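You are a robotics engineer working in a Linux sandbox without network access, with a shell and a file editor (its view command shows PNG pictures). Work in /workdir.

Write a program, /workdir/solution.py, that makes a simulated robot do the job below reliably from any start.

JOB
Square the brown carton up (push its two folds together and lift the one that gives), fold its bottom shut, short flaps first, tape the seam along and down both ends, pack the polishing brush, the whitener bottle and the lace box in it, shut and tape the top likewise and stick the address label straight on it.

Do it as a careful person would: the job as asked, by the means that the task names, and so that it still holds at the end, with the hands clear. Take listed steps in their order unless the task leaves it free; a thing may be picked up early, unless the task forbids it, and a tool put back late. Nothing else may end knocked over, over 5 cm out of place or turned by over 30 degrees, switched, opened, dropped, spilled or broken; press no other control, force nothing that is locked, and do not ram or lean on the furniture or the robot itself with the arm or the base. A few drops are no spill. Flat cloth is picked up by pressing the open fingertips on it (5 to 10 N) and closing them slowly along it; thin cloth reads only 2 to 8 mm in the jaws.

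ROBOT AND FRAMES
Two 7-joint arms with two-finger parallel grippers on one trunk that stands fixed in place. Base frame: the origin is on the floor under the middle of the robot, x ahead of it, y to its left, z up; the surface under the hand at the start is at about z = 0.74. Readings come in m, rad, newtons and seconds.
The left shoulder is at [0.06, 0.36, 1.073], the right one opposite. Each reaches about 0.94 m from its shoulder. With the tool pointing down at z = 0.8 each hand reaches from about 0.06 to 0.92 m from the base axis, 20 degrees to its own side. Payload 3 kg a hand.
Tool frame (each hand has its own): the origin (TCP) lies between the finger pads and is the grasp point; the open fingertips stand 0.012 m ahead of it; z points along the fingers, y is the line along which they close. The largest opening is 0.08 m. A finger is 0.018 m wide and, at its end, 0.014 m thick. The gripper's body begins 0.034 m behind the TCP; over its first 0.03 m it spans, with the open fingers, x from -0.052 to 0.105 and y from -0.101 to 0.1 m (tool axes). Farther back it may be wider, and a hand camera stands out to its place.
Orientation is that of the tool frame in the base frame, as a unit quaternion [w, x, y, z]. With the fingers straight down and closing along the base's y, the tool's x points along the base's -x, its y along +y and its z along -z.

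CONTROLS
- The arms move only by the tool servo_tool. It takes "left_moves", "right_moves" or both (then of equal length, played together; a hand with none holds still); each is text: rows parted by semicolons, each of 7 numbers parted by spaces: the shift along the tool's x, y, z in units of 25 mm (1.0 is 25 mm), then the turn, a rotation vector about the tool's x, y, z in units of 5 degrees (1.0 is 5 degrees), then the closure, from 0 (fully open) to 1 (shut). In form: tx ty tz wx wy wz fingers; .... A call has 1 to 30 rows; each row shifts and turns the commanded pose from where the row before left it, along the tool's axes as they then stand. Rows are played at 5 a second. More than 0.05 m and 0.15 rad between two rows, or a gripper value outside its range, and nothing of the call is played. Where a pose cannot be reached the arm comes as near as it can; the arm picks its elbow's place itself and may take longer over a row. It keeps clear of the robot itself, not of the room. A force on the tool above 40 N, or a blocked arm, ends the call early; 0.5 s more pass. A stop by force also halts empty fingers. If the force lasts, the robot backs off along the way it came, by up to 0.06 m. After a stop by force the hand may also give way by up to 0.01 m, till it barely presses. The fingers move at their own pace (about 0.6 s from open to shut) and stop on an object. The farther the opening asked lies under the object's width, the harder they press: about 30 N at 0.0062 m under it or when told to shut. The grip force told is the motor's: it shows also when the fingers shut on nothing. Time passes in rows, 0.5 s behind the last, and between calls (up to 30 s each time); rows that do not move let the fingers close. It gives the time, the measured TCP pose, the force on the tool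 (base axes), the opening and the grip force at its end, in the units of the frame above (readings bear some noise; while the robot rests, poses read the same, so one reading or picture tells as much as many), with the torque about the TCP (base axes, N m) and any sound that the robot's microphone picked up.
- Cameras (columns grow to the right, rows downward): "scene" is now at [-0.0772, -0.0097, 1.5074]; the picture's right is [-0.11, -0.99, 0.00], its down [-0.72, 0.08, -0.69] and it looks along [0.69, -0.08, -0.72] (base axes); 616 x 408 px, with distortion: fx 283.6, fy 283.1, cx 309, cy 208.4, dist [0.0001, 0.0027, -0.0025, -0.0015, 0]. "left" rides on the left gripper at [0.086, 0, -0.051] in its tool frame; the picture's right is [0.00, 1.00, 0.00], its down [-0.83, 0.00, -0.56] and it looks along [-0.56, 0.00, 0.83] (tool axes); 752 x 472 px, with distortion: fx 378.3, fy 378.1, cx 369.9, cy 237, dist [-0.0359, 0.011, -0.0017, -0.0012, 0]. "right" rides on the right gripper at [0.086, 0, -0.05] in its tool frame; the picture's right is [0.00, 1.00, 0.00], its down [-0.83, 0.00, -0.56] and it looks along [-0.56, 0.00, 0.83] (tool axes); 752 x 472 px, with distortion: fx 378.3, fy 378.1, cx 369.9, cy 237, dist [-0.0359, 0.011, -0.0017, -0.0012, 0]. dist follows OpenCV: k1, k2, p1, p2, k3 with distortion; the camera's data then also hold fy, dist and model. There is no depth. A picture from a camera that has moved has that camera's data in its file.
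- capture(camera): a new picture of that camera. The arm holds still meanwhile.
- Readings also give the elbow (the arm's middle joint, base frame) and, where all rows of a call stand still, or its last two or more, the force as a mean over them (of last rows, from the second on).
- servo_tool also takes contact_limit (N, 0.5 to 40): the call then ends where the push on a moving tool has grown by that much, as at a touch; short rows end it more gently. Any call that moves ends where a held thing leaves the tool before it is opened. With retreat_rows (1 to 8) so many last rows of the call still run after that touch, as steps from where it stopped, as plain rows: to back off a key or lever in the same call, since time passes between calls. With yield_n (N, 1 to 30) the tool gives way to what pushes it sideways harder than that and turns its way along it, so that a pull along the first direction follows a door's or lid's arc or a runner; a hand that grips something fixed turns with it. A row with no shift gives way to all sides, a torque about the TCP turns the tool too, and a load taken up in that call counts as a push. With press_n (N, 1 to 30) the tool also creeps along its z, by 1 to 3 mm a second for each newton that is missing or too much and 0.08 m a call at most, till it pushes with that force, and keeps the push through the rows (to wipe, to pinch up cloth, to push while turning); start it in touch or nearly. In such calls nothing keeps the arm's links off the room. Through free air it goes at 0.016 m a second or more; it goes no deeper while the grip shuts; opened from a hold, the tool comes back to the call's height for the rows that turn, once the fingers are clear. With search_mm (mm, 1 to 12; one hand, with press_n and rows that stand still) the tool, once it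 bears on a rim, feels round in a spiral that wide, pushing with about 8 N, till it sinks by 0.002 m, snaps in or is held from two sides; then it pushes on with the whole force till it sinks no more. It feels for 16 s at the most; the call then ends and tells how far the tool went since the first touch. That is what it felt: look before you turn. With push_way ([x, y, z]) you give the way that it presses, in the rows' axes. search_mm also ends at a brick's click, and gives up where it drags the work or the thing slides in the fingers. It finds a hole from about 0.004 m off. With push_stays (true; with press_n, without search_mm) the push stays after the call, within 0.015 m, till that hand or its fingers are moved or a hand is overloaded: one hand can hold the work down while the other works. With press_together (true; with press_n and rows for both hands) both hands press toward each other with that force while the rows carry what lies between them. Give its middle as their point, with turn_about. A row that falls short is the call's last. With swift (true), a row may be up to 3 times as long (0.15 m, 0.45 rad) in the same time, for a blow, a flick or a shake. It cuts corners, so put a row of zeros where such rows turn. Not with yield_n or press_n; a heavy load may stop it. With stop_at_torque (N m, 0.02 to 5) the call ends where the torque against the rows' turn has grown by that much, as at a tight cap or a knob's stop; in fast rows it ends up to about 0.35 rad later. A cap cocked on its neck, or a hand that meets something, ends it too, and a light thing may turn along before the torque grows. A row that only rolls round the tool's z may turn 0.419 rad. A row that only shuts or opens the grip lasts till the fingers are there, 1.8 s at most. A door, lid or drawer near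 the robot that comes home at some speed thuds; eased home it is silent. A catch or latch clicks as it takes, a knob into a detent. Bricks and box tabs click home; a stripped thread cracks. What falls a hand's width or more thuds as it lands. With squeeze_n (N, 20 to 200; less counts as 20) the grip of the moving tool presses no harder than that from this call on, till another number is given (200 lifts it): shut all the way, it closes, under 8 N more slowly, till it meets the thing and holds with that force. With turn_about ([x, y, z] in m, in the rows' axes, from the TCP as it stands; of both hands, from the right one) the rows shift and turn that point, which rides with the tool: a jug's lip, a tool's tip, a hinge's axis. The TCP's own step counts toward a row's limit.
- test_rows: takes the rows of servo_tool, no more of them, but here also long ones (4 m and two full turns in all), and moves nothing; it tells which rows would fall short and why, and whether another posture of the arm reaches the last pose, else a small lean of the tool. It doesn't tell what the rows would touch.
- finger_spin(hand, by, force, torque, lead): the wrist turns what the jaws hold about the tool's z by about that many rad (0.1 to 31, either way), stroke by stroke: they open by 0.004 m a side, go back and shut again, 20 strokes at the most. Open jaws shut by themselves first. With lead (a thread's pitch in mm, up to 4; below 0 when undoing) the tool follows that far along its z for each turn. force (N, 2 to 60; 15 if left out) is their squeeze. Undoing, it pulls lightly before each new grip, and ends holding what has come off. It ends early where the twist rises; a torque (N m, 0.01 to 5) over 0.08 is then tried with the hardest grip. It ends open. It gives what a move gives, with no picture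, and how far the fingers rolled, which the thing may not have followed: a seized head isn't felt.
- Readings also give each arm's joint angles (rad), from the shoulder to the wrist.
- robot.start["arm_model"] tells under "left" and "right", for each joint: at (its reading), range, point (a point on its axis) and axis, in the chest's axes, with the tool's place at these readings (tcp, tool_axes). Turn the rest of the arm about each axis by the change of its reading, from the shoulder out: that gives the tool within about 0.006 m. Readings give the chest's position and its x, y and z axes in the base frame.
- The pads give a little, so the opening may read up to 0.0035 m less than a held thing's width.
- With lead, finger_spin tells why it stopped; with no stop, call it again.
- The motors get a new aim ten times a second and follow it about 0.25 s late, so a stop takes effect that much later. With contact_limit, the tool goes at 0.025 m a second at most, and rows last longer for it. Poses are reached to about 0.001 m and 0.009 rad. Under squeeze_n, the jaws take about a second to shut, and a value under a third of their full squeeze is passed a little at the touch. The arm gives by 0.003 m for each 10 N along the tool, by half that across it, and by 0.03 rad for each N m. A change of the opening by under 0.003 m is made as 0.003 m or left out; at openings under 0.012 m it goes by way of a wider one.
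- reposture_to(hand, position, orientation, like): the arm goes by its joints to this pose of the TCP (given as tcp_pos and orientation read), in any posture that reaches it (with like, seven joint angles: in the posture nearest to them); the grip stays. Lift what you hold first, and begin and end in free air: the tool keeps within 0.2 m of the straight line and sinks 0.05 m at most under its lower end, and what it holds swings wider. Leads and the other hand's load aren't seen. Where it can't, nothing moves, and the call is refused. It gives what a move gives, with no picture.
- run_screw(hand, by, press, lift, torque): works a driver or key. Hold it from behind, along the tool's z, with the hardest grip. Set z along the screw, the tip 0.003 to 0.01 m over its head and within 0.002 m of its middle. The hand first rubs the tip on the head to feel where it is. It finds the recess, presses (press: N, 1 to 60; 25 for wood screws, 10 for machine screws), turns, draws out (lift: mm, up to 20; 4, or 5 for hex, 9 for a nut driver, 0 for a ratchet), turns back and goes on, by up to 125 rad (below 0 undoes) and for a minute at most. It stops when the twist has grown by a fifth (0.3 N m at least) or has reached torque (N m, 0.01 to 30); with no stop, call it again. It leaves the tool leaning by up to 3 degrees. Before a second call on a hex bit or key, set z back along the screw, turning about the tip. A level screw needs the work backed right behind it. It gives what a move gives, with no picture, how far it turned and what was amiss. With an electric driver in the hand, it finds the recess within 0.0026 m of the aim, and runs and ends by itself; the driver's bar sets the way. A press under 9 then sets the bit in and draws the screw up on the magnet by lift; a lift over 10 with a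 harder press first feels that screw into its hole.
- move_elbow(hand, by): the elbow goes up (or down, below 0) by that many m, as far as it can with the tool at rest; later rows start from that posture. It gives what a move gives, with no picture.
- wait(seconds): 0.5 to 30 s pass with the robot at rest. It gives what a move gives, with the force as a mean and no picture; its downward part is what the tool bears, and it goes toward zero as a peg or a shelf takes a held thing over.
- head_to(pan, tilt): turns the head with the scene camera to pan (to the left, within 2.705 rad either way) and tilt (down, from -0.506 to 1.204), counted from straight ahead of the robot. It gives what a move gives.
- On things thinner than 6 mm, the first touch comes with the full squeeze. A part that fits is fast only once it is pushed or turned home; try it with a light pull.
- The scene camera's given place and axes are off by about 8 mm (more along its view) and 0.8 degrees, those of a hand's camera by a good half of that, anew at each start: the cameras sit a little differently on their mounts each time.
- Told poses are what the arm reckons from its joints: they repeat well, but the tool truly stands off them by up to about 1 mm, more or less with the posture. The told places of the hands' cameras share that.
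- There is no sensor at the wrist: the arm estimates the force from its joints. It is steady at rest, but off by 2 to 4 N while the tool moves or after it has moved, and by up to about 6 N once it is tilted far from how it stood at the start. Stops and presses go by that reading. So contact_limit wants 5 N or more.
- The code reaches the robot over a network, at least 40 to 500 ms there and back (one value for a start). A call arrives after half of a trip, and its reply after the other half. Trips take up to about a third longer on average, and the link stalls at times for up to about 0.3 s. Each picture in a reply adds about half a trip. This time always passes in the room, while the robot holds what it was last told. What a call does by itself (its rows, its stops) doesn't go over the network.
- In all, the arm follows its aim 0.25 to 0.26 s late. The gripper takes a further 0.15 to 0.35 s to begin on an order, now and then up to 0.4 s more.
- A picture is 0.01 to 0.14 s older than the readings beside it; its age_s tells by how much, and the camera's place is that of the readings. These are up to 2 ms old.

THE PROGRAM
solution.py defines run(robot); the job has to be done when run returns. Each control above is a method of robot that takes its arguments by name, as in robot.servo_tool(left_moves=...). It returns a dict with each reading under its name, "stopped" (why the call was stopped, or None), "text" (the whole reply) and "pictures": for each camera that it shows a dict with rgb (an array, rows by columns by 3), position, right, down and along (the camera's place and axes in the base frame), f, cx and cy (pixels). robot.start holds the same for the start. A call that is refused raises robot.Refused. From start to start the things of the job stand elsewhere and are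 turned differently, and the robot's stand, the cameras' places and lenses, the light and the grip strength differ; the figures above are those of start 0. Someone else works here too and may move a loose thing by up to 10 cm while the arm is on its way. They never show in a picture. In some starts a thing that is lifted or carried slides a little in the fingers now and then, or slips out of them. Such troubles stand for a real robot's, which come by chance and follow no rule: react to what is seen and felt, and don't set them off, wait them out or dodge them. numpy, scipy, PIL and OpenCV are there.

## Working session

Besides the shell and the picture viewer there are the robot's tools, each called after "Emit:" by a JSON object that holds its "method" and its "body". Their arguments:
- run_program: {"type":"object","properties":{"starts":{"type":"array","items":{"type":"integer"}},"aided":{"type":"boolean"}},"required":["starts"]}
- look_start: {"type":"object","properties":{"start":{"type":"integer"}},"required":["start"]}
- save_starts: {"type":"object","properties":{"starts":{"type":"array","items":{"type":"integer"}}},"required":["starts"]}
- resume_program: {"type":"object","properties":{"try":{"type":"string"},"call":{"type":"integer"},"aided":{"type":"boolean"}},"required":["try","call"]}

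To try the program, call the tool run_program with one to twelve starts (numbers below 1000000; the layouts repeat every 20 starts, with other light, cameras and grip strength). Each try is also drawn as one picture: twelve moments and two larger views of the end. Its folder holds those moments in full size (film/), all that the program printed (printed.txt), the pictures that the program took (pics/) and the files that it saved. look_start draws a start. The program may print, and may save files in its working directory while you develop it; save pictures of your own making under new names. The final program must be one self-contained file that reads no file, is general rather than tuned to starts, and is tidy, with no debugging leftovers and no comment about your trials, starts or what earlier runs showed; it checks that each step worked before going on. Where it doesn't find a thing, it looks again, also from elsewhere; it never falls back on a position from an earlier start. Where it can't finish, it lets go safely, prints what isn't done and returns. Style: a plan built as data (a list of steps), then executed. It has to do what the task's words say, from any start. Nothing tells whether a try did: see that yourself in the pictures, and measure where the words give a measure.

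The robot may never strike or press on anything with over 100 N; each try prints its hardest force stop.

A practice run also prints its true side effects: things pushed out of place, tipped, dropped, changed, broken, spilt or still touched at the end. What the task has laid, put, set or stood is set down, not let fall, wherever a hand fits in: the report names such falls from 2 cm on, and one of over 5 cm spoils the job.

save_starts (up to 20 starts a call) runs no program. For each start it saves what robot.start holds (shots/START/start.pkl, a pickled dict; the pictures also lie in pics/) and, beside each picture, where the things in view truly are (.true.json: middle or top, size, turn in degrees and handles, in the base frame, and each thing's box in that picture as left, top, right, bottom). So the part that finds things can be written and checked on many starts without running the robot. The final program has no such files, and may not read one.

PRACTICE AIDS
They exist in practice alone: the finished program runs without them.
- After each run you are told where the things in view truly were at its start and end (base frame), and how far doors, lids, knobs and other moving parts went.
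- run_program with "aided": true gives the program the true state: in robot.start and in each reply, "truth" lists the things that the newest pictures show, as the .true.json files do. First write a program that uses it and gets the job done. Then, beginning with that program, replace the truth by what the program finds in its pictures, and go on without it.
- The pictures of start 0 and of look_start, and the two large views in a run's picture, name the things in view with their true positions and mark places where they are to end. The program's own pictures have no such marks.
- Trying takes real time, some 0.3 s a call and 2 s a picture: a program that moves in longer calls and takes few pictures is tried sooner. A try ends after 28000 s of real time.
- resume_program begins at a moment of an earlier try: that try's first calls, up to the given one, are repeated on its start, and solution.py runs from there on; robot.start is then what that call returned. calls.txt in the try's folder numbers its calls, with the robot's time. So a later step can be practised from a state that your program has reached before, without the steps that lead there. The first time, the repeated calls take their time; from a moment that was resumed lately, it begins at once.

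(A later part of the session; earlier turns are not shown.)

```bash
cd /workdir && cat parts/50_ways.py
```

```text
# ---------------------------------------------------------------- ways to set the carton up

def shut_tips(point, normal, R):
    """The pose in which the shut fingertips touch a surface at a point."""
    own = np.abs(normal @ R)
    return placed(point + normal * (0.009 * own[0] + 0.014 * own[1]), R, TIP * Z, 0.0)


def with_hover(poses, height, gap=None):
    """The poses, begun and ended from above."""
    return [shifted(poses[0], height * Z, gap), *poses, shifted(poses[-1], height * Z, gap)]


def glide(first, last, steps):
    """Cartons evenly spaced from after the first up to the last."""
    return [first.with_numbers(first.numbers() + (last.numbers() - first.numbers()) * k / steps)
            for k in range(1, steps + 1)]


def dragging_ways(path, hand):
    """The shut fingers press on the flat carton and draw it along."""
    end = -1 if hand == "left" else 1
    ways = []
    for yaw, nearer in itertools.product((0, 45, -45, 90, -90), (0, 0.07)):
        spots = [c.middle + end * (0.14 - 0.0005 * abs(yaw)) * c.along - nearer * c.across for c in path]
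        poses = [placed(spot + (TABLE + 0.008 + 0.002 * end) * Z, tool_axes(-Z, -end * heading(c.yaw + yaw)), TIP * Z, 0.0)
                 for spot, c in zip(spots, path)]
        ways.append(Way(with_hover(poses, 0.08), cost=0.003 * abs(yaw) + 2 * nearer))
    return ways


def opening_ways(carton, hand):
    """The fingertips' edges push the two folds together; the right one follows its fold up and back."""
    outward, lean = (-carton.along, 6) if hand == "left" else (carton.along, 8)
    R = tool_axes(leaning(outward, lean), -carton.along)
    poses = []
    for shear, apart in ((2, 0.019), (2, 0), *((a, 0) for a in (5, 8, 14, 21, 30, 40, 50, 60, 70, 80, 89, 75, 60, 45, 35, 25)),
                         (25, 0.012)):
        squeeze = np.interp(shear, (2, 10, 30), (0.007, 0.005, 0.001)) - apart
        fold = np.interp(shear, (2, 90), (0, 0.02)) - (LENGTH + WIDTH) / 2
        if hand == "left":
            stop = max(CARD * sin(shear), (CARD - 0.0612 * cos(shear)) / sin(shear) + 0.0368)
            along, up = fold - stop + squeeze, 0.003
        else:
            along, up = fold + LENGTH + WIDTH * cos(shear) - squeeze, 0.003 + WIDTH * sin(shear)
        edge = vec(-0.009 if hand == "left" else 0.009, 0, TIP)
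        poses.append(placed(carton.middle + along * carton.along + (TABLE + up) * Z, R, edge, 0.0))
    return [Way(with_hover(poses, 0.11))]


def standing_ways(carton, goal):
    """One finger hooks under the upper layer's near flap; the hand tips the tube up, pinches it and sets it down."""
    span = HEIGHT + 2 * FLAP
    pivot = carton.middle + carton.across * span / 2 + TABLE * Z
    lip = -carton.across * span + (CARD + WIDTH * sin(carton.shear)) * Z
    drag = goal.at(0, WIDTH * sin(goal.shear) / 2, FLAP) - (pivot + turn(-carton.along, 90) @ lip)
    ways = []
    for camera, pitch, skew, along in itertools.product((1, -1), (40, 50), (-15, 0, 30), (0, 0.05)):
        def hold(angle, gap, by=0.0 * Z):
            R = tool_axes(leaning(-carton.across, 90 - max(angle, pitch)), -camera * carton.along) @ turn(Y, skew)
            point = pivot + turn(-carton.along, angle) @ lip + along * carton.along + by
            return placed(point, R, vec(0, -camera * gap / 2, -0.013 + 0.0002 * abs(skew)), gap)

        poses = [hold(0, 0.05, by) for by in (0.1 * Z - 0.05 * carton.across, -0.01 * Z - 0.035 * carton.across, -0.01 * Z)]
        poses += [hold(angle, 0.05) for angle in (0, 10, 20, 28, 35)]
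        poses += [hold(35, gap) for gap in (0.04, 0.03, 0.02, 0.01, 0)]
        poses += [hold(35 + 55 * k, 0, k * (drag + 0.008 * Z)) for k in np.linspace(0, 1, 7)[1:]]
        poses += [hold(90, 0, drag)]
        poses += [poses[-1]._replace(gap=0.04), shifted(poses[-1], 0.08 * Z, 0.04)]
        ways.append(Way(poses, cost=0.01 * (pitch - 40) + 0.003 * abs(skew) + 2 * along))
    return ways


def pinching_ways(path, hand):
    """The hand pinches a short flap of the standing carton and goes along with it through a path."""
    lifts = [0] + [0.003] * (len(path) - 2) + [0]
    ways = []
    for end in (1, -1):
        for camera in (1, -1):
            poses = []
            for carton, lift in zip(path, lifts):
                run = heading(carton.yaw + carton.shear)
                point = carton.at(end * LENGTH / 2, 0, 0.06 + lift) + end * cross(run, Z) * CARD / 2
                poses.append(Pose(point, tool_axes(-Z, camera * run), 0.0))
            poses = [poses[0]._replace(gap=0.045), *poses, poses[-1]._replace(gap=0.045)]
            ways.append(Way(with_hover(poses, 0.07), end if hand == "left" else -end))
    return ways


def caging_ways(path, hand):
    """The open fingers straddle a corner of a carton whose flaps are folded, and go along with it through a path."""
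    ways = []
    for (end, side), (lean, camera) in itertools.product(itertools.product((1, -1), repeat=2), ((0, 1), (20, 1), (0, -1))):
        poses = []
        for carton, off in ((path[0], 0.016), *((carton, -0.002) for carton in path), (path[-1], 0.016)):
            out = unit(end * carton.along + side * carton.across)
            point = carton.at(end * (LENGTH / 2 + CARD), side * (WIDTH / 2 + CARD), -0.02) + (off - 0.035) * out
            poses.append(placed(point, tool_axes(leaning(out, lean), camera * out), vec(-0.009 * camera, 0, TIP), 0.07))
        if camera > 0 or path[0].shut:
            ways.append(Way(with_hover(poses, 0.08), (end + 2 * side) * (1 if hand == "left" else -1)))
    return ways


# ---------------------------------------------------------------- ways to pick things up

Grip = namedtuple("Grip", "point axes width")
ROLLER, ROLLER_RADIUS = vec(0.142, -0.0495, TABLE + 0.03), 0.012
GRIPS = {
    BOX: [Grip(vec(0.006 * camera, 0, TABLE + 0.021), tool_axes(-Z, camera * X), 0.048) for camera in (1, -1)],
    BRUSH: [Grip(vec(-0.014 * camera, 0, TABLE + 0.029), tool_axes(-Z, camera * X), 0.042) for camera in (1, -1)],
    BOTTLE: [Grip((TABLE + 0.068) * Z, tool_axes(leaning(heading(a), 20), heading(a)), 0.028) for a in range(0, 360, 30)],
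    GUN: [Grip(vec(-0.046, -0.017, ROLLER[2]), tool_axes(leaning(-X, tilt), camera * X), 0.022)
          for camera, tilt in ((-1, 0), (1, 0), (1, 25))],
}
BULKS = {
    BOX: [(x, 0, 0.015, 0.03) for x in (-0.02, 0.02)],
    BRUSH: [(x, 0, 0.019, 0.03) for x in (-0.04, 0, 0.04)],
    BOTTLE: [(0, 0, 0.025, 0.03)],
    GUN: [*((0.036 + 0.028 * cos(a), 0.01 + 0.028 * sin(a), 0.03, 0.031) for a in range(0, 360, 60)),
          *((*ROLLER[:2], z, 0.013) for z in (0.015, 0.045)), (0.105, -0.028, 0.03, 0.026),
          *((x, -0.017, 0.03, 0.018) for x in (-0.08, -0.11, -0.138))],
}


def load_of(name, grip):
    """Balls that cover a thing, in the axes of the tool that holds it."""
    balls = np.array(BULKS[name])
    return (balls[:, :3] + TABLE * Z - grip.point) @ grip.axes, balls[:, 3]


def fetching_ways(pose, grips):
    """The hand comes down on a thing that stands at a pose."""
    holds = [Pose(posed(grip.point, pose), turn(Z, pose[2]) @ grip.axes, min(grip.width + 0.036, 0.072)) for grip in grips]
    return [Way([shifted(hold, 0.11 * Z), hold], note=grip) for hold, grip in zip(holds, grips)]


def sliding_ways(top, by):
    """The shut fingers press on a thing's top and slide it along."""
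    return [Way(with_hover([placed(point - 0.003 * Z, tool_axes(-Z, heading(yaw)), TIP * Z, 0.0) for point in (top, top + by)], 0.08))
            for yaw in range(0, 360, 30)]


# ---------------------------------------------------------------- ways to shut and tape it

HANDOVER, RESUME, TOP_GIVE = 6, 9, 0.006


def short_flap_ways(carton, hand):
    """The open hand's inner finger folds a short flap in and down, then creases it against its wall."""
    line = [(-0.025, 0.125), (-0.025, 0.065), (-0.01, 0.065), (0.015, 0.055), (0.03, 0.04), (0.04, 0.02), (0.042, 0),
            (0.042, -0.038), (0.026, -0.038), (0.042, -0.038), (0.042, 0.02), (0.03, 0.125)]
    ways = []
    for end in (1, -1):
        out = end * carton.along
        for side in (1, -1):
            R = tool_axes(-Z, side * carton.across * cos(20) + out * sin(20))
            inner = vec(0, -0.047 * np.sign(R[:, 1] @ out), TIP)
            poses = [placed(carton.at(end * (LENGTH / 2 - d), 0, z - 0.003), R, inner, OPEN) for d, z in line]
            ways.append(Way(poses, end if hand == "left" else -end))
    return ways


def long_flap_ways(carton, hand):
    """The shut fingers push a long flap over from outside, press it and lift off."""
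    line = [(0, 0.125, 0.03), (0, 0.066, 0.03), (0, 0.066, 0.004), (15, 0.066, 0), (35, 0.06, 0), (60, 0.052, 0),
            (78, 0.045, 0), (92, 0.042, 0), (50, 0.052, 0.004), (25, 0.08, 0.02), (0, 0.125, 0.03)]
    ways = []
    for side in (1, -1):
        out = side * carton.across
        holds = [(tool_axes(leaning(out, lean), turn(Z, yaw) @ out), 0.004 * abs(lean - 20) + 0.003 * abs(yaw))
                 for lean in (0, 15, 30, 45) for yaw in (-30, 0, 30)]
        for end in (1, -1):
            for skew in (0, 30, 60):
                towards = end * carton.along * cos(skew) + out * sin(skew)
                holds.append((tool_axes(leaning(towards, 24), towards), 0.15))
        for R, cost in holds:
            poses = []
            for angle, radius, off in line:
                normal = out * cos(angle) + Z * sin(angle)
                point = carton.at(0, side * WIDTH / 2, 0) + radius * (Z * cos(angle) - out * sin(angle))
                poses.append(shut_tips(point + normal * (CARD + off), normal, R))
            ways.append(Way(poses, side if hand == "left" else -side, cost))
    return ways


def tape_ways(carton, grip):
    """The gun's roller runs up one end wall, along the seam and down the other end wall, clearing the corners."""
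    end, r = LENGTH / 2 + CARD, ROLLER_RADIUS
    wall, top = end + r - 0.012, r - TOP_GIVE
    ways = []
    for way in (1, -1):
        travel = way * carton.along
        for first, last, cost in ((-10, 51, 0), (3, 46, 0.1)):
            line = [(-end - 0.05, 0.04, first), (-end - 0.03, -0.058, first), (-wall, -0.058, first),
                    (-wall, r + 0.012, first), (-end + 0.008, top, first / 2), (-end + 0.004, top, first / 2),
                    (-0.06, top, 8), (-0.02, top, 16), (0.02, top, 24), (0.06, top - 0.001, 33),
                    (end - 0.003, top - 0.001, last), (end + 0.028, r, last), (end + 0.028, -0.014, last),
                    (wall, -0.014, last), (wall, 0, last), (wall, -0.056, last),
                    (end + 0.035, -0.055, last), (end + 0.07, 0.06, 35)]
            poses = []
            for along, up, lean in line:
                x, y = leaning(travel, lean), leaning(travel, 90 + lean)
                axes = np.column_stack([x, y, cross(x, y)])
                roller = carton.at(way * along, 0, CARD + up)
                poses.append(Pose(roller + axes @ (grip.point - ROLLER), axes @ grip.axes, 0.0))
            ways.append(Way(poses, way, cost, grip))
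    return ways


def holding_ways(carton, way):
    """At the seam's far end each fingertip takes a long flap down, closing in as the flap does."""
    ways = []
    for yaw, lean, camera in itertools.product((0, 12, -12, 24, -24), (0, 25, 45), (1, -1)):
        towards = way * heading(carton.yaw + yaw)
        R = tool_axes(leaning(towards, lean), camera * towards)
        ways.append(Way([placed(carton.at(way * (0.1 - 0.04 * abs(sin(yaw))), 0, up), R,
                                vec(-camera * 0.009 * bool(lean), 0, TIP), gap)
                         for up, gap in ((0.09, OPEN), (0.052, OPEN), (0.025, 0.063), (CARD, 0.058))], cost=0.005 * abs(yaw)))
    return ways


def steadying_ways(carton, way):
    """The shut fingers press on the top, behind the gun or beside its track."""
    ways = []
    for along, across in ((-0.05, 0), (-0.1, 0), (-0.1, 0.06), (-0.1, -0.06), (-0.04, 0.06), (0.03, -0.072)):
        for azimuth, (lean, camera) in itertools.product(range(0, 360, 45), ((20, 0), (20, 90), (45, 180))):
            R = tool_axes(leaning(heading(azimuth), lean), heading(azimuth + camera))
            pose = shut_tips(carton.at(way * along, way * across, CARD), Z, R)
            ways.append(Way([shifted(pose, up * Z) for up in (0.05, 0.015, 0)], cost=abs(along) + 5 * abs(across)))
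    return ways


def inspecting_ways(carton, way):
    """The hand's camera looks at one end of the seam and the wall below it."""
    ways = []
    for yaw, slant, camera in itertools.product((0, 25, -25), (48, 36, 24), (1, -1)):
        out = way * heading(carton.yaw + yaw)
        eye = carton.at(way * 0.09, 0, 0) - 0.28 * leaning(out, slant)
        pose = placed(eye, tool_axes(leaning(out, slant - 30 * camera), camera * out), CAMERA, OPEN)
        ways.append(Way([pose], cost=0.004 * abs(yaw) + 0.015 * (48 - slant)))
    return ways


def turning_line(carton, out):
    """Points on the axis that the carton is rolled about, beside one wall, with the roll that goes with each."""
    half = np.abs(carton.frame()[1].T @ out) @ (LENGTH / 2, WIDTH / 2, 0) + CARD
    before, after, clamp = RIM[BOTTOM_UP] - 0.072, RIM[UPRIGHT] - HEIGHT + 0.072, -0.005
    line = [(0.035, before + 0.12, 0), (0.016, before, 0), (clamp, before, 0), (clamp, before + 0.03, 0)]
    line += [(clamp, 0.99, roll) for roll in range(0, 181, 30)]
    line += [(clamp, after + 0.02, 180), (clamp, after - 0.001, 180), (0.016, after, 180), (0.04, after + 0.1, 180)]
    return [(carton.middle + (half + off) * out + z * Z, roll) for off, z, roll in line]


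def rolling_ways(carton, out):
    """The spread fingertips lie nearly flat on a wall, where alone they have a hold, and roll the carton over."""
    ways = []
    for sense, level in itertools.product((1, -1), (30, 90, 150)):
        poses = []
        for point, roll in turning_line(carton, out):
            lean = np.interp(roll, (level - 30, level + 30), (11, -11))
            R = turn(out, sense * roll) @ tool_axes(leaning(out, 90 - lean), -Z)
            poses.append(placed(point + 0.009 * abs(sin(lean)) * out, R, TIP * Z, 0.05))
        ways.append(Way(poses))
    return ways


def backing_ways(carton, out):
    """The edge of the shut fingertips is the pivot on the opposite wall."""
    ways = []
    for (lean, camera), swivel in itertools.product(((42, -1), (26, -1), (26, 1)), (0, 35, -35, 65, -65)):
        R = turn(out, swivel) @ tool_axes(leaning(out, 90 - lean), camera * Z)
        ways.append(Way([placed(point - 0.006 * Z, R, vec(0.009 * camera, 0, TIP), 0.0)
                         for point, _ in turning_line(carton, out)], cost=0.002 * abs(swivel)))
    return ways


# ---------------------------------------------------------------- ways to pack it

def stowing_ways(carton, name):
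    """The hand barely fits the carton, so first one side of it and then the other passes the flaps' edges.

    Box and brush are slanted towards opposite ends; the bottle stands in the corner that they leave.
    """
    end, side = {BOX: (-1, -1), BRUSH: (1, 1), BOTTLE: (-1, 1)}[name]
    if name == BOTTLE:
        line = [(0, 0.052, 0.19, -20, 0), (0, 0.052, 0.055, -20, 0), (0, 0.041, 0.045, -20, 0), (0.004, 0.042, 0.015, -20, 0),
                (0.013, 0.045, -0.008, -20, 0), (0.013, 0.045, -0.03, -20, 0)]
    else:
        line = [(0, 0.012, 0.155, 10, 0), (0, 0.012, 0.038, 10, 0), (0, 0.028, 0.034, 10, 0), (0.006, 0.027, 0, 5, 5),
                (0.028, 0.0265, -0.04, 0, 18), (0.028, 0.0265, -0.07 if name == BOX else -0.0635, 0, 18)]
    poses = []
    for along, across, up, pitch, roll in line:
        R = turn(-end * carton.across, roll) @ tool_axes(leaning(side * carton.across, pitch), -side * carton.across)
        poses.append(Pose(carton.at(end * along, side * across, up), R, 0.0))
    gap = GRIPS[name][0].width + 0.018
    return [Way([*poses, shifted(poses[-2], 0.01 * Z, gap), shifted(poses[-1], 0.19 * Z, gap)])]
```

```bash
cd /workdir && cat parts/70_steps.py parts/72_square.py parts/74_shut.py
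```

```text
# ---------------------------------------------------------------- the steps

def find_things(bench):
    """Finds the loose things with the head's camera, turning the head where one is missing."""
    seen = {}
    for pan, tilt in ((0, 0), (0.3, 0), (-0.3, 0), (0, 0.25), (0, -0.25)):
        bench.aim_head(pan, tilt)
        view = bench.view()
        if not seen:
            bench.note_room(view)
        for name in (*GOODS, LABEL, GUN):
            if not seen.get(name):
                seen[name] = bench.sight(view, name, seen=0.5)
        if all(seen.values()):
            if pan or tilt:
                bench.aim_head()
            bench.things = {name: s.pose for name, s in seen.items()}
            return seen
    raise Trouble("not found: " + ", ".join(name for name in seen if not seen[name]))


def survey(bench):
    """Finds everything, and sets the three cameras right against each other on the loose things."""
    hands = bench.hands
    bench.note_room(View(bench.robot.start["pictures"]["scene"], bench.mounts["scene"], hands.all_balls()))
    hands.park(bench.blocks())
    seen = {name: [s] for name, s in find_things(bench).items()}
    for hand, names in (("left", (*GOODS, LABEL)), ("right", (GUN,))):
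        places = np.array([bench.things[name][:2] for name in names])
        target = vec(*(places.min(0) + places.max(0)) / 2, TABLE + 0.04)
        poses = bench.take_up(bench.choose({hand: looking_ways(target, OPEN)}))[hand]
        for part in (poses[:1], poses[1:4], poses[4:]):
            hands.move(hand, *part, swing=0.145, hold=1)
            view = bench.view(hand)
            for name in names:
                seen[name] += filter(None, [bench.sight(view, name, bench.things[name])])
    hands.park(bench.blocks())
    view = bench.view()
    for name, first in list(bench.things.items()):
        again = bench.sight(view, name, first, seen=0.5)
        if len(seen[name]) < 3 or not again or math.dist(again.pose[:2], first[:2]) > 0.008:
            del seen[name]
            continue
        seen[name] = [s._replace(pose=vec(*s.pose[:2], first[2] + wrap(s.pose[2] - first[2], SYMMETRY[name])))
                      for s in seen[name] + [again]]
    if GUN not in seen or len(seen) < 3:
        raise Trouble("too few things were seen from all sides")
    poses = calibrate(seen, bench.mounts)
    bench.things = {name: poses[name] if name in poses else getattr(bench.sight(view, name, seen=0.5), "pose", pose)
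                    for name, pose in bench.things.items()}
    bench.note_room(view)
    between_y = (bench.things[LABEL][1] + bench.things[GUN][1]) / 2
    guesses = [Carton(LYING, bench.edge + 0.2, between_y, yaw, 2) for yaw in range(-135, -44, 3)]
    bench.carton, score = bench.fit_carton(view, guesses, 0.16)
    if score < 0.7:
        raise Trouble("the flat carton is not to be seen")
    bench.maybe = [bench.carton]


def best_of(candidates, rate, enough=0.8, limit=None):
    """The first candidate that is rated well enough, else the best. `rate` is told the merit to beat."""
    best = (0, None)
    for candidate in itertools.islice(candidates, limit):
        best = max(best, (rate(candidate, best[0]), candidate), key=lambda rated: rated[0])
        if best[0] >= enough:
            break
    return best


def slides(bench):
    """Free paths along which the flat carton can be slid, the shortest first."""
    carton, blocks = bench.carton, bench.blocks()
    outline = carton._replace(x=0, y=0, yaw=0).points()
    needed = min(0.012, carton.room(blocks) - 0.001)
    queue, met = [(0, (0, 0, 0), [])], {(0, 0, 0)}
    while queue:
        far, cell, path = heapq.heappop(queue)
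        here = carton.with_numbers(carton.numbers() + np.pad(vec(0.015, 0.015, 5) * cell, (0, 5)))
        room = clearance(posed(outline, here[1:4]), 0.0, blocks)
        if room < needed or here.x < bench.edge + 0.07 or far > 0.35:
            continue
        if room > 0.012:
            yield path + [here]
        for step in itertools.product((-1, 0, 1), repeat=3):
            beyond = tuple(np.add(cell, step))
            if beyond not in met:
                met.add(beyond)
                heapq.heappush(queue, (far + 0.015 * np.linalg.norm(step), beyond, path + [here]))


def opened(flat):
    x, y, _ = flat.middle - 0.003 * flat.along
    return flat._replace(x=x, y=y, shear=22)


def standing_plan(bench, carton, each=12):
    """The merit, the choice and the goal for standing the lying carton up."""
    plans = [(0, None, None)]
    for further in (0, 0.05, -0.05):
        goal = Carton(BOTTOM_UP, *(carton.middle + further * carton.across)[:2], carton.yaw, 40)
        if goal.room(bench.blocks()) > 0.02 and goal.overhang(bench.edge) < -0.01:
            plans.append((*bench.choose_either(standing_ways(carton, goal), each=each), goal))
    return max(plans, key=lambda plan: plan[0])


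def opening_merit(bench, flat, to_beat=0):
    if min(flat.x - 0.1, flat.x - flat.along[0] * (LENGTH + WIDTH) / 2) < bench.edge:
        return 0
    merit = bench.choose(for_both(opening_ways, flat), each=6)[0]
    return min(merit, standing_plan(bench, opened(flat), each=3)[0]) if merit > to_beat else 0


def slide_clear(bench):
    """Slides the flat carton to where the hands can open it and stand it up."""
    hands = bench.hands

    def rate(path, to_beat):
        merit = opening_merit(bench, path[-1], to_beat)
        return min(merit, 2 * bench.choose(for_both(dragging_ways, path), each=4)[0]) if merit > to_beat else 0

    for _ in range(4):
        if bench.carton.shear > 15 or opening_merit(bench, bench.carton) > 0.45:
            return
        merit, path = best_of(slides(bench), rate, 0.9)
        if not path:
            raise Trouble("there is no room to open the carton")
        if len(path) == 1:
            return
        tracks = bench.begin(bench.choose(for_both(dragging_ways, path)))
        bench.expect(path[-1], *path[1:-1:3])
        hands.alight({h: poses[1] for h, poses in tracks.items()})
        hands.play(tracks, 2, -1, step=0.012, swing=0.05, hold=1)
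        hands.play(tracks, -1)
        bench.locate()
    raise Trouble("the flat carton did not follow the fingers")


def open_carton(bench):
    hands, flat = bench.hands, bench.carton
    if flat.shear > 15:
        return
    tracks = bench.begin(bench.choose(for_both(opening_ways, flat)))
    bench.expect(opened(flat), *(opened(flat)._replace(shear=shear) for shear in (10, 15, 20, 30, 35, 40)))
    hands.play(tracks, 1, 2, step=0.025, hold=1)
    hands.play(tracks, 2, 3, step=0.004, hold=1)
    hands.play(tracks, 3, 7, step=0.005)
    hands.play(tracks, 7, 14, step=0.012, hold=8)
    hands.play(tracks, 14, step=0.025)
    if bench.locate().shear < 15:
        raise Trouble("the carton did not open")


def stand_up(bench):
    hands, lying = bench.hands, bench.carton
    if lying.stance != LYING:
        return
    *rated, goal = standing_plan(bench, lying)
    tracks = bench.begin(rated)
    bench.expect(goal, *(goal._replace(shear=shear) for shear in (28, 34, 46, 52, 60)))
    hands.play(tracks, 1, 4, step=0.02)
    hands.play(tracks, 4, 13, step=0.012, hold=3)
    check_pinch(hands, tracks)
    hands.play(tracks, 13, -2, step=0.015, hold=2)
    hands.play(tracks, -2, -1, hold=3)
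    hands.play(tracks, -1)
    if bench.locate().stance == LYING:
        raise Trouble("the carton did not stand up")


def check_pinch(hands, tracks):
    for hand in tracks:
        if hands.aim[hand].gap == 0 and not 0.0012 < hands.gap(hand) < 0.007:
            raise Trouble(f"the {hand} hand missed the flap")


def carry(bench, rated, goal, hold_at=None):
    """Takes hold of the standing carton and draws it along the chosen ways."""
    hands = bench.hands
    tracks = bench.begin(rated)
    bench.expect(goal, *(goal._replace(shear=shear) for shear in (66, 74, 82, 98, 106)))
    hands.play(tracks, 1, 2, step=0.02)
    hands.play(tracks, 2, 3, step=0.005, hold=4)
    check_pinch(hands, tracks)
    if hold_at:
        hands.play(tracks, 3, 3 + hold_at, step=0.015, swing=0.1, hold=5)
    hands.play(tracks, 3 + (hold_at or 0), -2, step=0.015, swing=0.1, hold=2)
    hands.play(tracks, -2, -1, hold=3)
    hands.play(tracks, -1)
    return bench.locate()


def places_near(bench, carton, reach, yaws):
    """Free places for the standing carton, the nearest first."""
    steps = np.arange(-reach, reach + 0.001, 0.025)
    places = [carton._replace(x=carton.x + x, y=carton.y + y, yaw=carton.yaw + yaw) for x in steps for y in steps for yaw in yaws]
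    places.sort(key=lambda c: math.dist(c[1:3], carton[1:3]) + 0.001 * abs(c.yaw - carton.yaw))
    return (c for c in places if c.overhang(bench.edge) < -0.012 and c.room(bench.blocks()) > 0.02)


def true_up(bench):
    """Shears the standing carton past the square by as much as it springs back."""
    spring = 45
    for _ in range(4):
        carton = bench.carton
        if abs(carton.shear - 90) < 2.5:
            return
        peak = 90 + math.copysign(spring, 90 - carton.shear)

        def plan(square, each):
            sheared = square._replace(shear=peak)
            path = [carton, *glide(carton, square, 5), *glide(square, sheared, 4), *glide(sheared, square, 4)]
            if min(c.room(bench.blocks()) for c in path[2:]) < 0.012 or max(c.overhang(bench.edge) for c in path) > 0.01:
                return 0, None
            return bench.choose(for_both(pinching_ways, path), bulk=[carton.body()], each=each)

        places = places_near(bench, carton._replace(shear=90), 0.1, (0, -15, 15, -30, 30))
        place = best_of(places, lambda place, to_beat: plan(place, 6)[0], limit=150)[1]
        if not place:
            raise Trouble("there is no room to square the carton")
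        carry(bench, plan(place, THOROUGH), place, hold_at=9)
    raise Trouble("the carton does not stay square")


def fold_short_flaps(bench):
    hands, carton = bench.hands, bench.carton
    if min(carton.flaps[1::2]) > 82:
        return
    tracks = bench.begin(bench.choose(for_both(short_flap_ways, carton), bulk=[carton.body()]))
    bench.expect(*(carton._replace(flaps=(carton.flaps[0], angle, carton.flaps[2], angle)) for angle in (96, 84, 72, 108)))
    hands.play(tracks, 1, 2, step=0.025)
    hands.play(tracks, 2, 8, step=0.01)
    hands.play(tracks, 8, 9, step=0.004)
    hands.wait(6)
    hands.play(tracks, 9, step=0.025)
    if min(bench.locate().flaps[1::2]) < 82:
        raise Trouble("the short flaps do not stay down")


def fold_long_flaps(bench):
    hands, carton = bench.hands, bench.carton
    if min(carton.flaps[::2]) > 36:
        return
    tracks = bench.begin(bench.choose(for_both(long_flap_ways, carton), bulk=[carton.body()]))
    bench.expect(*(carton._replace(flaps=(angle, 90, angle, 90)) for angle in (48, 38, 58, 25)))
    hands.play(tracks, 1, 3, step=0.02)
    hands.play(tracks, 3, 8, step=0.008)
    hands.wait(5)
    hands.play(tracks, 8, step=0.02)
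    if min(bench.locate().flaps[::2]) < 36:
        raise Trouble("the long flaps do not stay folded")


def tape_plan(bench, carton, each, to_beat=0):
    """The merit, the gun's way, and the other hand's ways to hold the carton ahead of the gun and behind it."""
    shut, blocks = carton._replace(flaps=SHUT), bench.blocks(GUN)
    pickings = bench.pickings(GUN, "right", carton)
    guns = [choice for grip in GRIPS[GUN] if any(picking.way.note is grip for picking in pickings)
            for choice in bench.planner.rate("right", tape_ways(shut, grip), blocks, [shut.block()], load_of(GUN, grip), each)]
    holds, best = {}, (to_beat, None)
    for gun in varied(sorted(guns, key=lambda choice: -choice.merit), 8):
        way, (centres, radii) = gun.way.side, gun.balls
        rated = [(gun.merit, gun)]
        for phase, ways in ((slice(HANDOVER + 1), holding_ways), (slice(RESUME, None), steadying_ways)):
            if min(merit for merit, _ in rated) > best[0]:
                if (way, ways) not in holds:
                    holds[way, ways] = bench.planner.rate("left", ways(shut, way), blocks, [shut.block()], each=each // 8 + 1)
                rated.append(beside(holds[way, ways], centres[phase], radii))
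        merits, choices = zip(*rated)
        if min(merits) > best[0]:
            best = min(merits), choices
    return best if best[1] else (0, None)


def shutting_merit(bench, carton, to_beat, each=20):
    merit = tape_plan(bench, carton, each, to_beat)[0]
    for ways in (short_flap_ways, long_flap_ways):
        if merit > to_beat:
            merit = min(merit, bench.choose(for_both(ways, carton), bulk=[carton.body()], each=each // 5)[0])
    return merit


def work_places(bench):
    """Free places for the standing carton, those first that mostly suit both arms: ahead and aslant."""
    places = [bench.carton._replace(x=bench.edge + x, y=y, yaw=bench.carton.yaw + wrap(yaw - bench.carton.yaw, 180), shear=90)
              for x in np.arange(0.11, 0.32, 0.03) for y in np.arange(-0.36, 0.05, 0.04) for yaw in range(0, 180, 10)]
    places.sort(key=lambda c: math.hypot(c.x - 0.5, c.y + 0.18) + 0.003 * abs(wrap(c.yaw - 25, 180)))
    return (c for c in places if c.overhang(bench.edge) < 0.01 and c.room(bench.blocks()) > 0.02)


def carrying_plan(bench, place, each):
    """The carton is drawn by its short flaps while they stand, by one alone once it cannot shear, else by two corners."""
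    carton = bench.carton
    steps = 2 + round(math.dist(carton[1:3], place[1:3]) / 0.06 + abs(place.yaw - carton.yaw) / 20)
    path = [carton, *glide(carton, place, steps)]
    if min(c.room(bench.blocks()) for c in path[1:]) < 0.012:
        return 0, None
    if max(carton.flaps) > 15:
        return bench.choose(for_both(caging_ways, path), each=each)
    ways = for_both(pinching_ways, path)
    if carton.stance == UPRIGHT:
        return bench.choose_either(ways["left"], bulk=[carton.body()], each=each)
    return bench.choose(ways, bulk=[carton.body()], each=each)


def move_to_work_place(bench, merit_of):
    """Brings the standing carton to where the arms can do the coming work on it."""
    def rate(place, to_beat):
        merit = merit_of(bench, place, to_beat)
        return min(merit, 2 * carrying_plan(bench, place, 4)[0]) if merit > to_beat else 0

    for enough in (0.8, 0.4, 0.3, 0.2):
        if merit_of(bench, bench.carton, 0, THOROUGH) > enough:
            return
        place = best_of(work_places(bench), rate, 0.85, limit=400)[1]
        if not place:
            break
        carry(bench, carrying_plan(bench, place, THOROUGH), place)
    raise Trouble("there is no place to work on the carton")


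def take(bench, hand, name, pickings, squeeze):
    """Picks a thing up from the table, after a last look at it from above."""
    hands, pose = bench.hands, bench.things[name]
    merit, choice = beside(pickings, *hands.parked_balls(OTHER[hand]))
    bench.begin((merit, choice and {hand: choice}))
    seen = bench.sight(bench.view(hand), name, pose, seen=0.3)
    if not seen:
        raise Trouble(f"the {name} is not under the hand")
    print(name, 'seen', seen.pose - pose, seen.match, seen.seen)
    change = vec(*(seen.pose - pose)[:2], wrap(seen.pose[2] - pose[2], SYMMETRY[name]))
    if np.linalg.norm(change[:2]) > 0.008 or abs(change[2]) > 8:
        bench.things[name] = seen.pose
        raise Trouble(f"the {name} has been moved")
    grip, pose = choice.way.note, pose + change * (seen.seen > 0.85)
    hold = fetching_ways(pose, [grip])[0].poses[1]
    hands.move(hand, shifted(hold, 0.055 * Z), step=0.015)
    if hands.move(hand, hold, step=0.005, hold=1, contact_limit=10):
        raise Trouble(f"the {hand} hand met something above the {name}")
    hands.grip({hand: 0}, hold=6, squeeze_n=squeeze)
    if abs(hands.gap(hand) - grip.width) > 0.005:
        raise Trouble(f"the {hand} hand missed the {name}")
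    del bench.things[name]
    bench.held[hand], hands.load[hand] = (name, grip, pose), load_of(name, grip)
    hands.shift(hand, 0.11 * Z, step=0.015)


def put_back(bench, hand):
    """Sets what a hand holds down where it was taken from."""
    hands = bench.hands
    name, grip, pose = bench.held[hand]
    hover, hold = bench.take_up(bench.choose({hand: fetching_ways(pose, [grip])}, [bench.carton.block()], each=THOROUGH))[hand]
    hands.alight({hand: hold._replace(gap=0)})
    hands.grip({hand: hold.gap})
    del bench.held[hand]
    bench.things[name], hands.load[hand] = pose, NO_LOAD
    hands.move(hand, hover, step=0.025)


def press_down(bench, choice):
    """The left hand comes down on the carton's top while the right one stays where it is."""
    hands = bench.hands
    hands.grip({"left": choice.way.poses[0].gap})
    hover, near, *down = bench.take_up((choice.merit, {"left": choice}), busy="right")["left"]
    hands.move("left", near, step=0.02)
    hands.move("left", *down, shifted(down[-1], -0.01 * Z), step=0.005, hold=1)
    if not -0.004 < hands.pose("left").p[2] - down[-1].p[2] < 0.006:
        raise Trouble("the left hand does not rest on shut flaps")
    return hover


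def tape_seam(bench):
    hands, carton = bench.hands, bench.carton
    merit, choices = tape_plan(bench, carton, THOROUGH)
    if not choices:
        raise Trouble("the tape gun cannot be led over the carton")
    gun, ahead, behind = choices
    take(bench, "right", GUN, [c for c in bench.pickings(GUN, "right", carton) if c.way.note is gun.way.note], FIRM)
    tracks = bench.take_up((merit, {"right": gun}))
    bench.recheck()
    hover = press_down(bench, ahead)
    bench.expect(carton._replace(shear=90, flaps=SHUT))
    hands.play(tracks, 1, 2, step=0.02)
    hands.play(tracks, 2, 4, step=0.006)
    longer = hands.feel_down("right", tracks["right"][4], 0.016, 0.02) - TOP_GIVE
    nose = gun.way.note.axes.T @ X
    tracks = {"right": [shifted(pose, -longer * pose.R @ nose) for pose in tracks["right"]]}
    hands.play(tracks, 4, HANDOVER + 1, step=0.008, swing=0.05)
    hands.move("left", hover, step=0.02)
    hands.park(bench.everything(), busy="right")
    hands.play(tracks, HANDOVER + 1, RESUME + 1, step=0.008, swing=0.05)
    hover = press_down(bench, behind)
    hands.play(tracks, RESUME + 1, -5, step=0.008, swing=0.05)
    hands.play(tracks, -5, -2, step=0.005, hold=1)
    hands.play(tracks, -2, step=0.02)
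    hands.move("left", hover, step=0.02)
    put_back(bench, "right")
    if not bench.locate().shut:
        raise Trouble("the tape does not hold the flaps")
    check_tape(bench)


def check_tape(bench):
    """Looks with a hand's camera whether the tape runs along each half of the seam and down its end."""
    carton = bench.carton
    for way in (1, -1):
        rated = bench.choose_either(inspecting_ways(carton, way), bulk=[carton.block()])
        view = bench.view(*bench.take_up(rated))
        seam = [carton.at(way * along, 0, CARD) for along in np.arange(0, 0.115, 0.01)]
        wall = [carton.at(way * (LENGTH / 2 + CARD), 0, -down) for down in np.arange(0.01, 0.045, 0.008)]
        points = np.array(seam + wall)
        bare = view.shows(points) & (view.sample(cv2.dilate(view.redness, np.ones((5, 5))), view.project(points)) < 0.22)
        if bare.sum() > 1:
            raise Trouble("there are gaps in the tape")


def turning_plan(bench, carton, each):
    """The merit and the choices for rolling the carton over between the hands, where it stands."""
    best = (0, None)
    for wall, hand in itertools.product(range(4), HANDS):
        out = heading(carton.yaw + 90 * wall)
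        thick, radius = (WIDTH, 0.17) if wall % 2 else (LENGTH, 0.145)
        swept = upright_block(carton.middle, bearing(out), thick, 2 * radius, 0.99 - radius, 0.99 + radius)
        if out[1] * (1 if hand == "left" else -1) > -0.3 and clearance(points_of(swept), 0.0, bench.blocks()) > 0.005:
            ways = {hand: rolling_ways(carton, out), OTHER[hand]: backing_ways(carton, -out)}
            best = max(best, bench.choose(ways, bulk=[carton.block(), swept], each=each), key=lambda rated: rated[0])
    return best


def turning_merit(bench, carton, to_beat, each=20):
    return 1 if carton.stance == UPRIGHT else turning_plan(bench, carton, each // 2)[0]


def turn_over(bench):
    hands, carton = bench.hands, bench.carton
    if carton.stance == UPRIGHT:
        return
    tracks = bench.begin(turning_plan(bench, carton, THOROUGH))
    lengthwise = abs((tracks["left"][1].p - tracks["right"][1].p) @ carton.along) > WIDTH
    bench.expect(Carton(UPRIGHT, carton.x, carton.y, carton.yaw + 180 * lengthwise))
    hands.play(tracks, 1, 2, step=0.02)
    hands.play(tracks, 2, 3, step=0.004, hold=2)
    hands.play(tracks, 3, 5, step=0.015, hold=1)
    hands.play(tracks, 5, 11, swing=0.11)
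    hands.play(tracks, 11, 12, step=0.02)
    hands.play(tracks, 12, 13, step=0.004, hold=1)
    hands.play(tracks, 13, 14, step=0.005)
    hands.play(tracks, 14, step=0.02)
    if bench.locate().stance != UPRIGHT:
        raise Trouble("the carton was not turned over")
```

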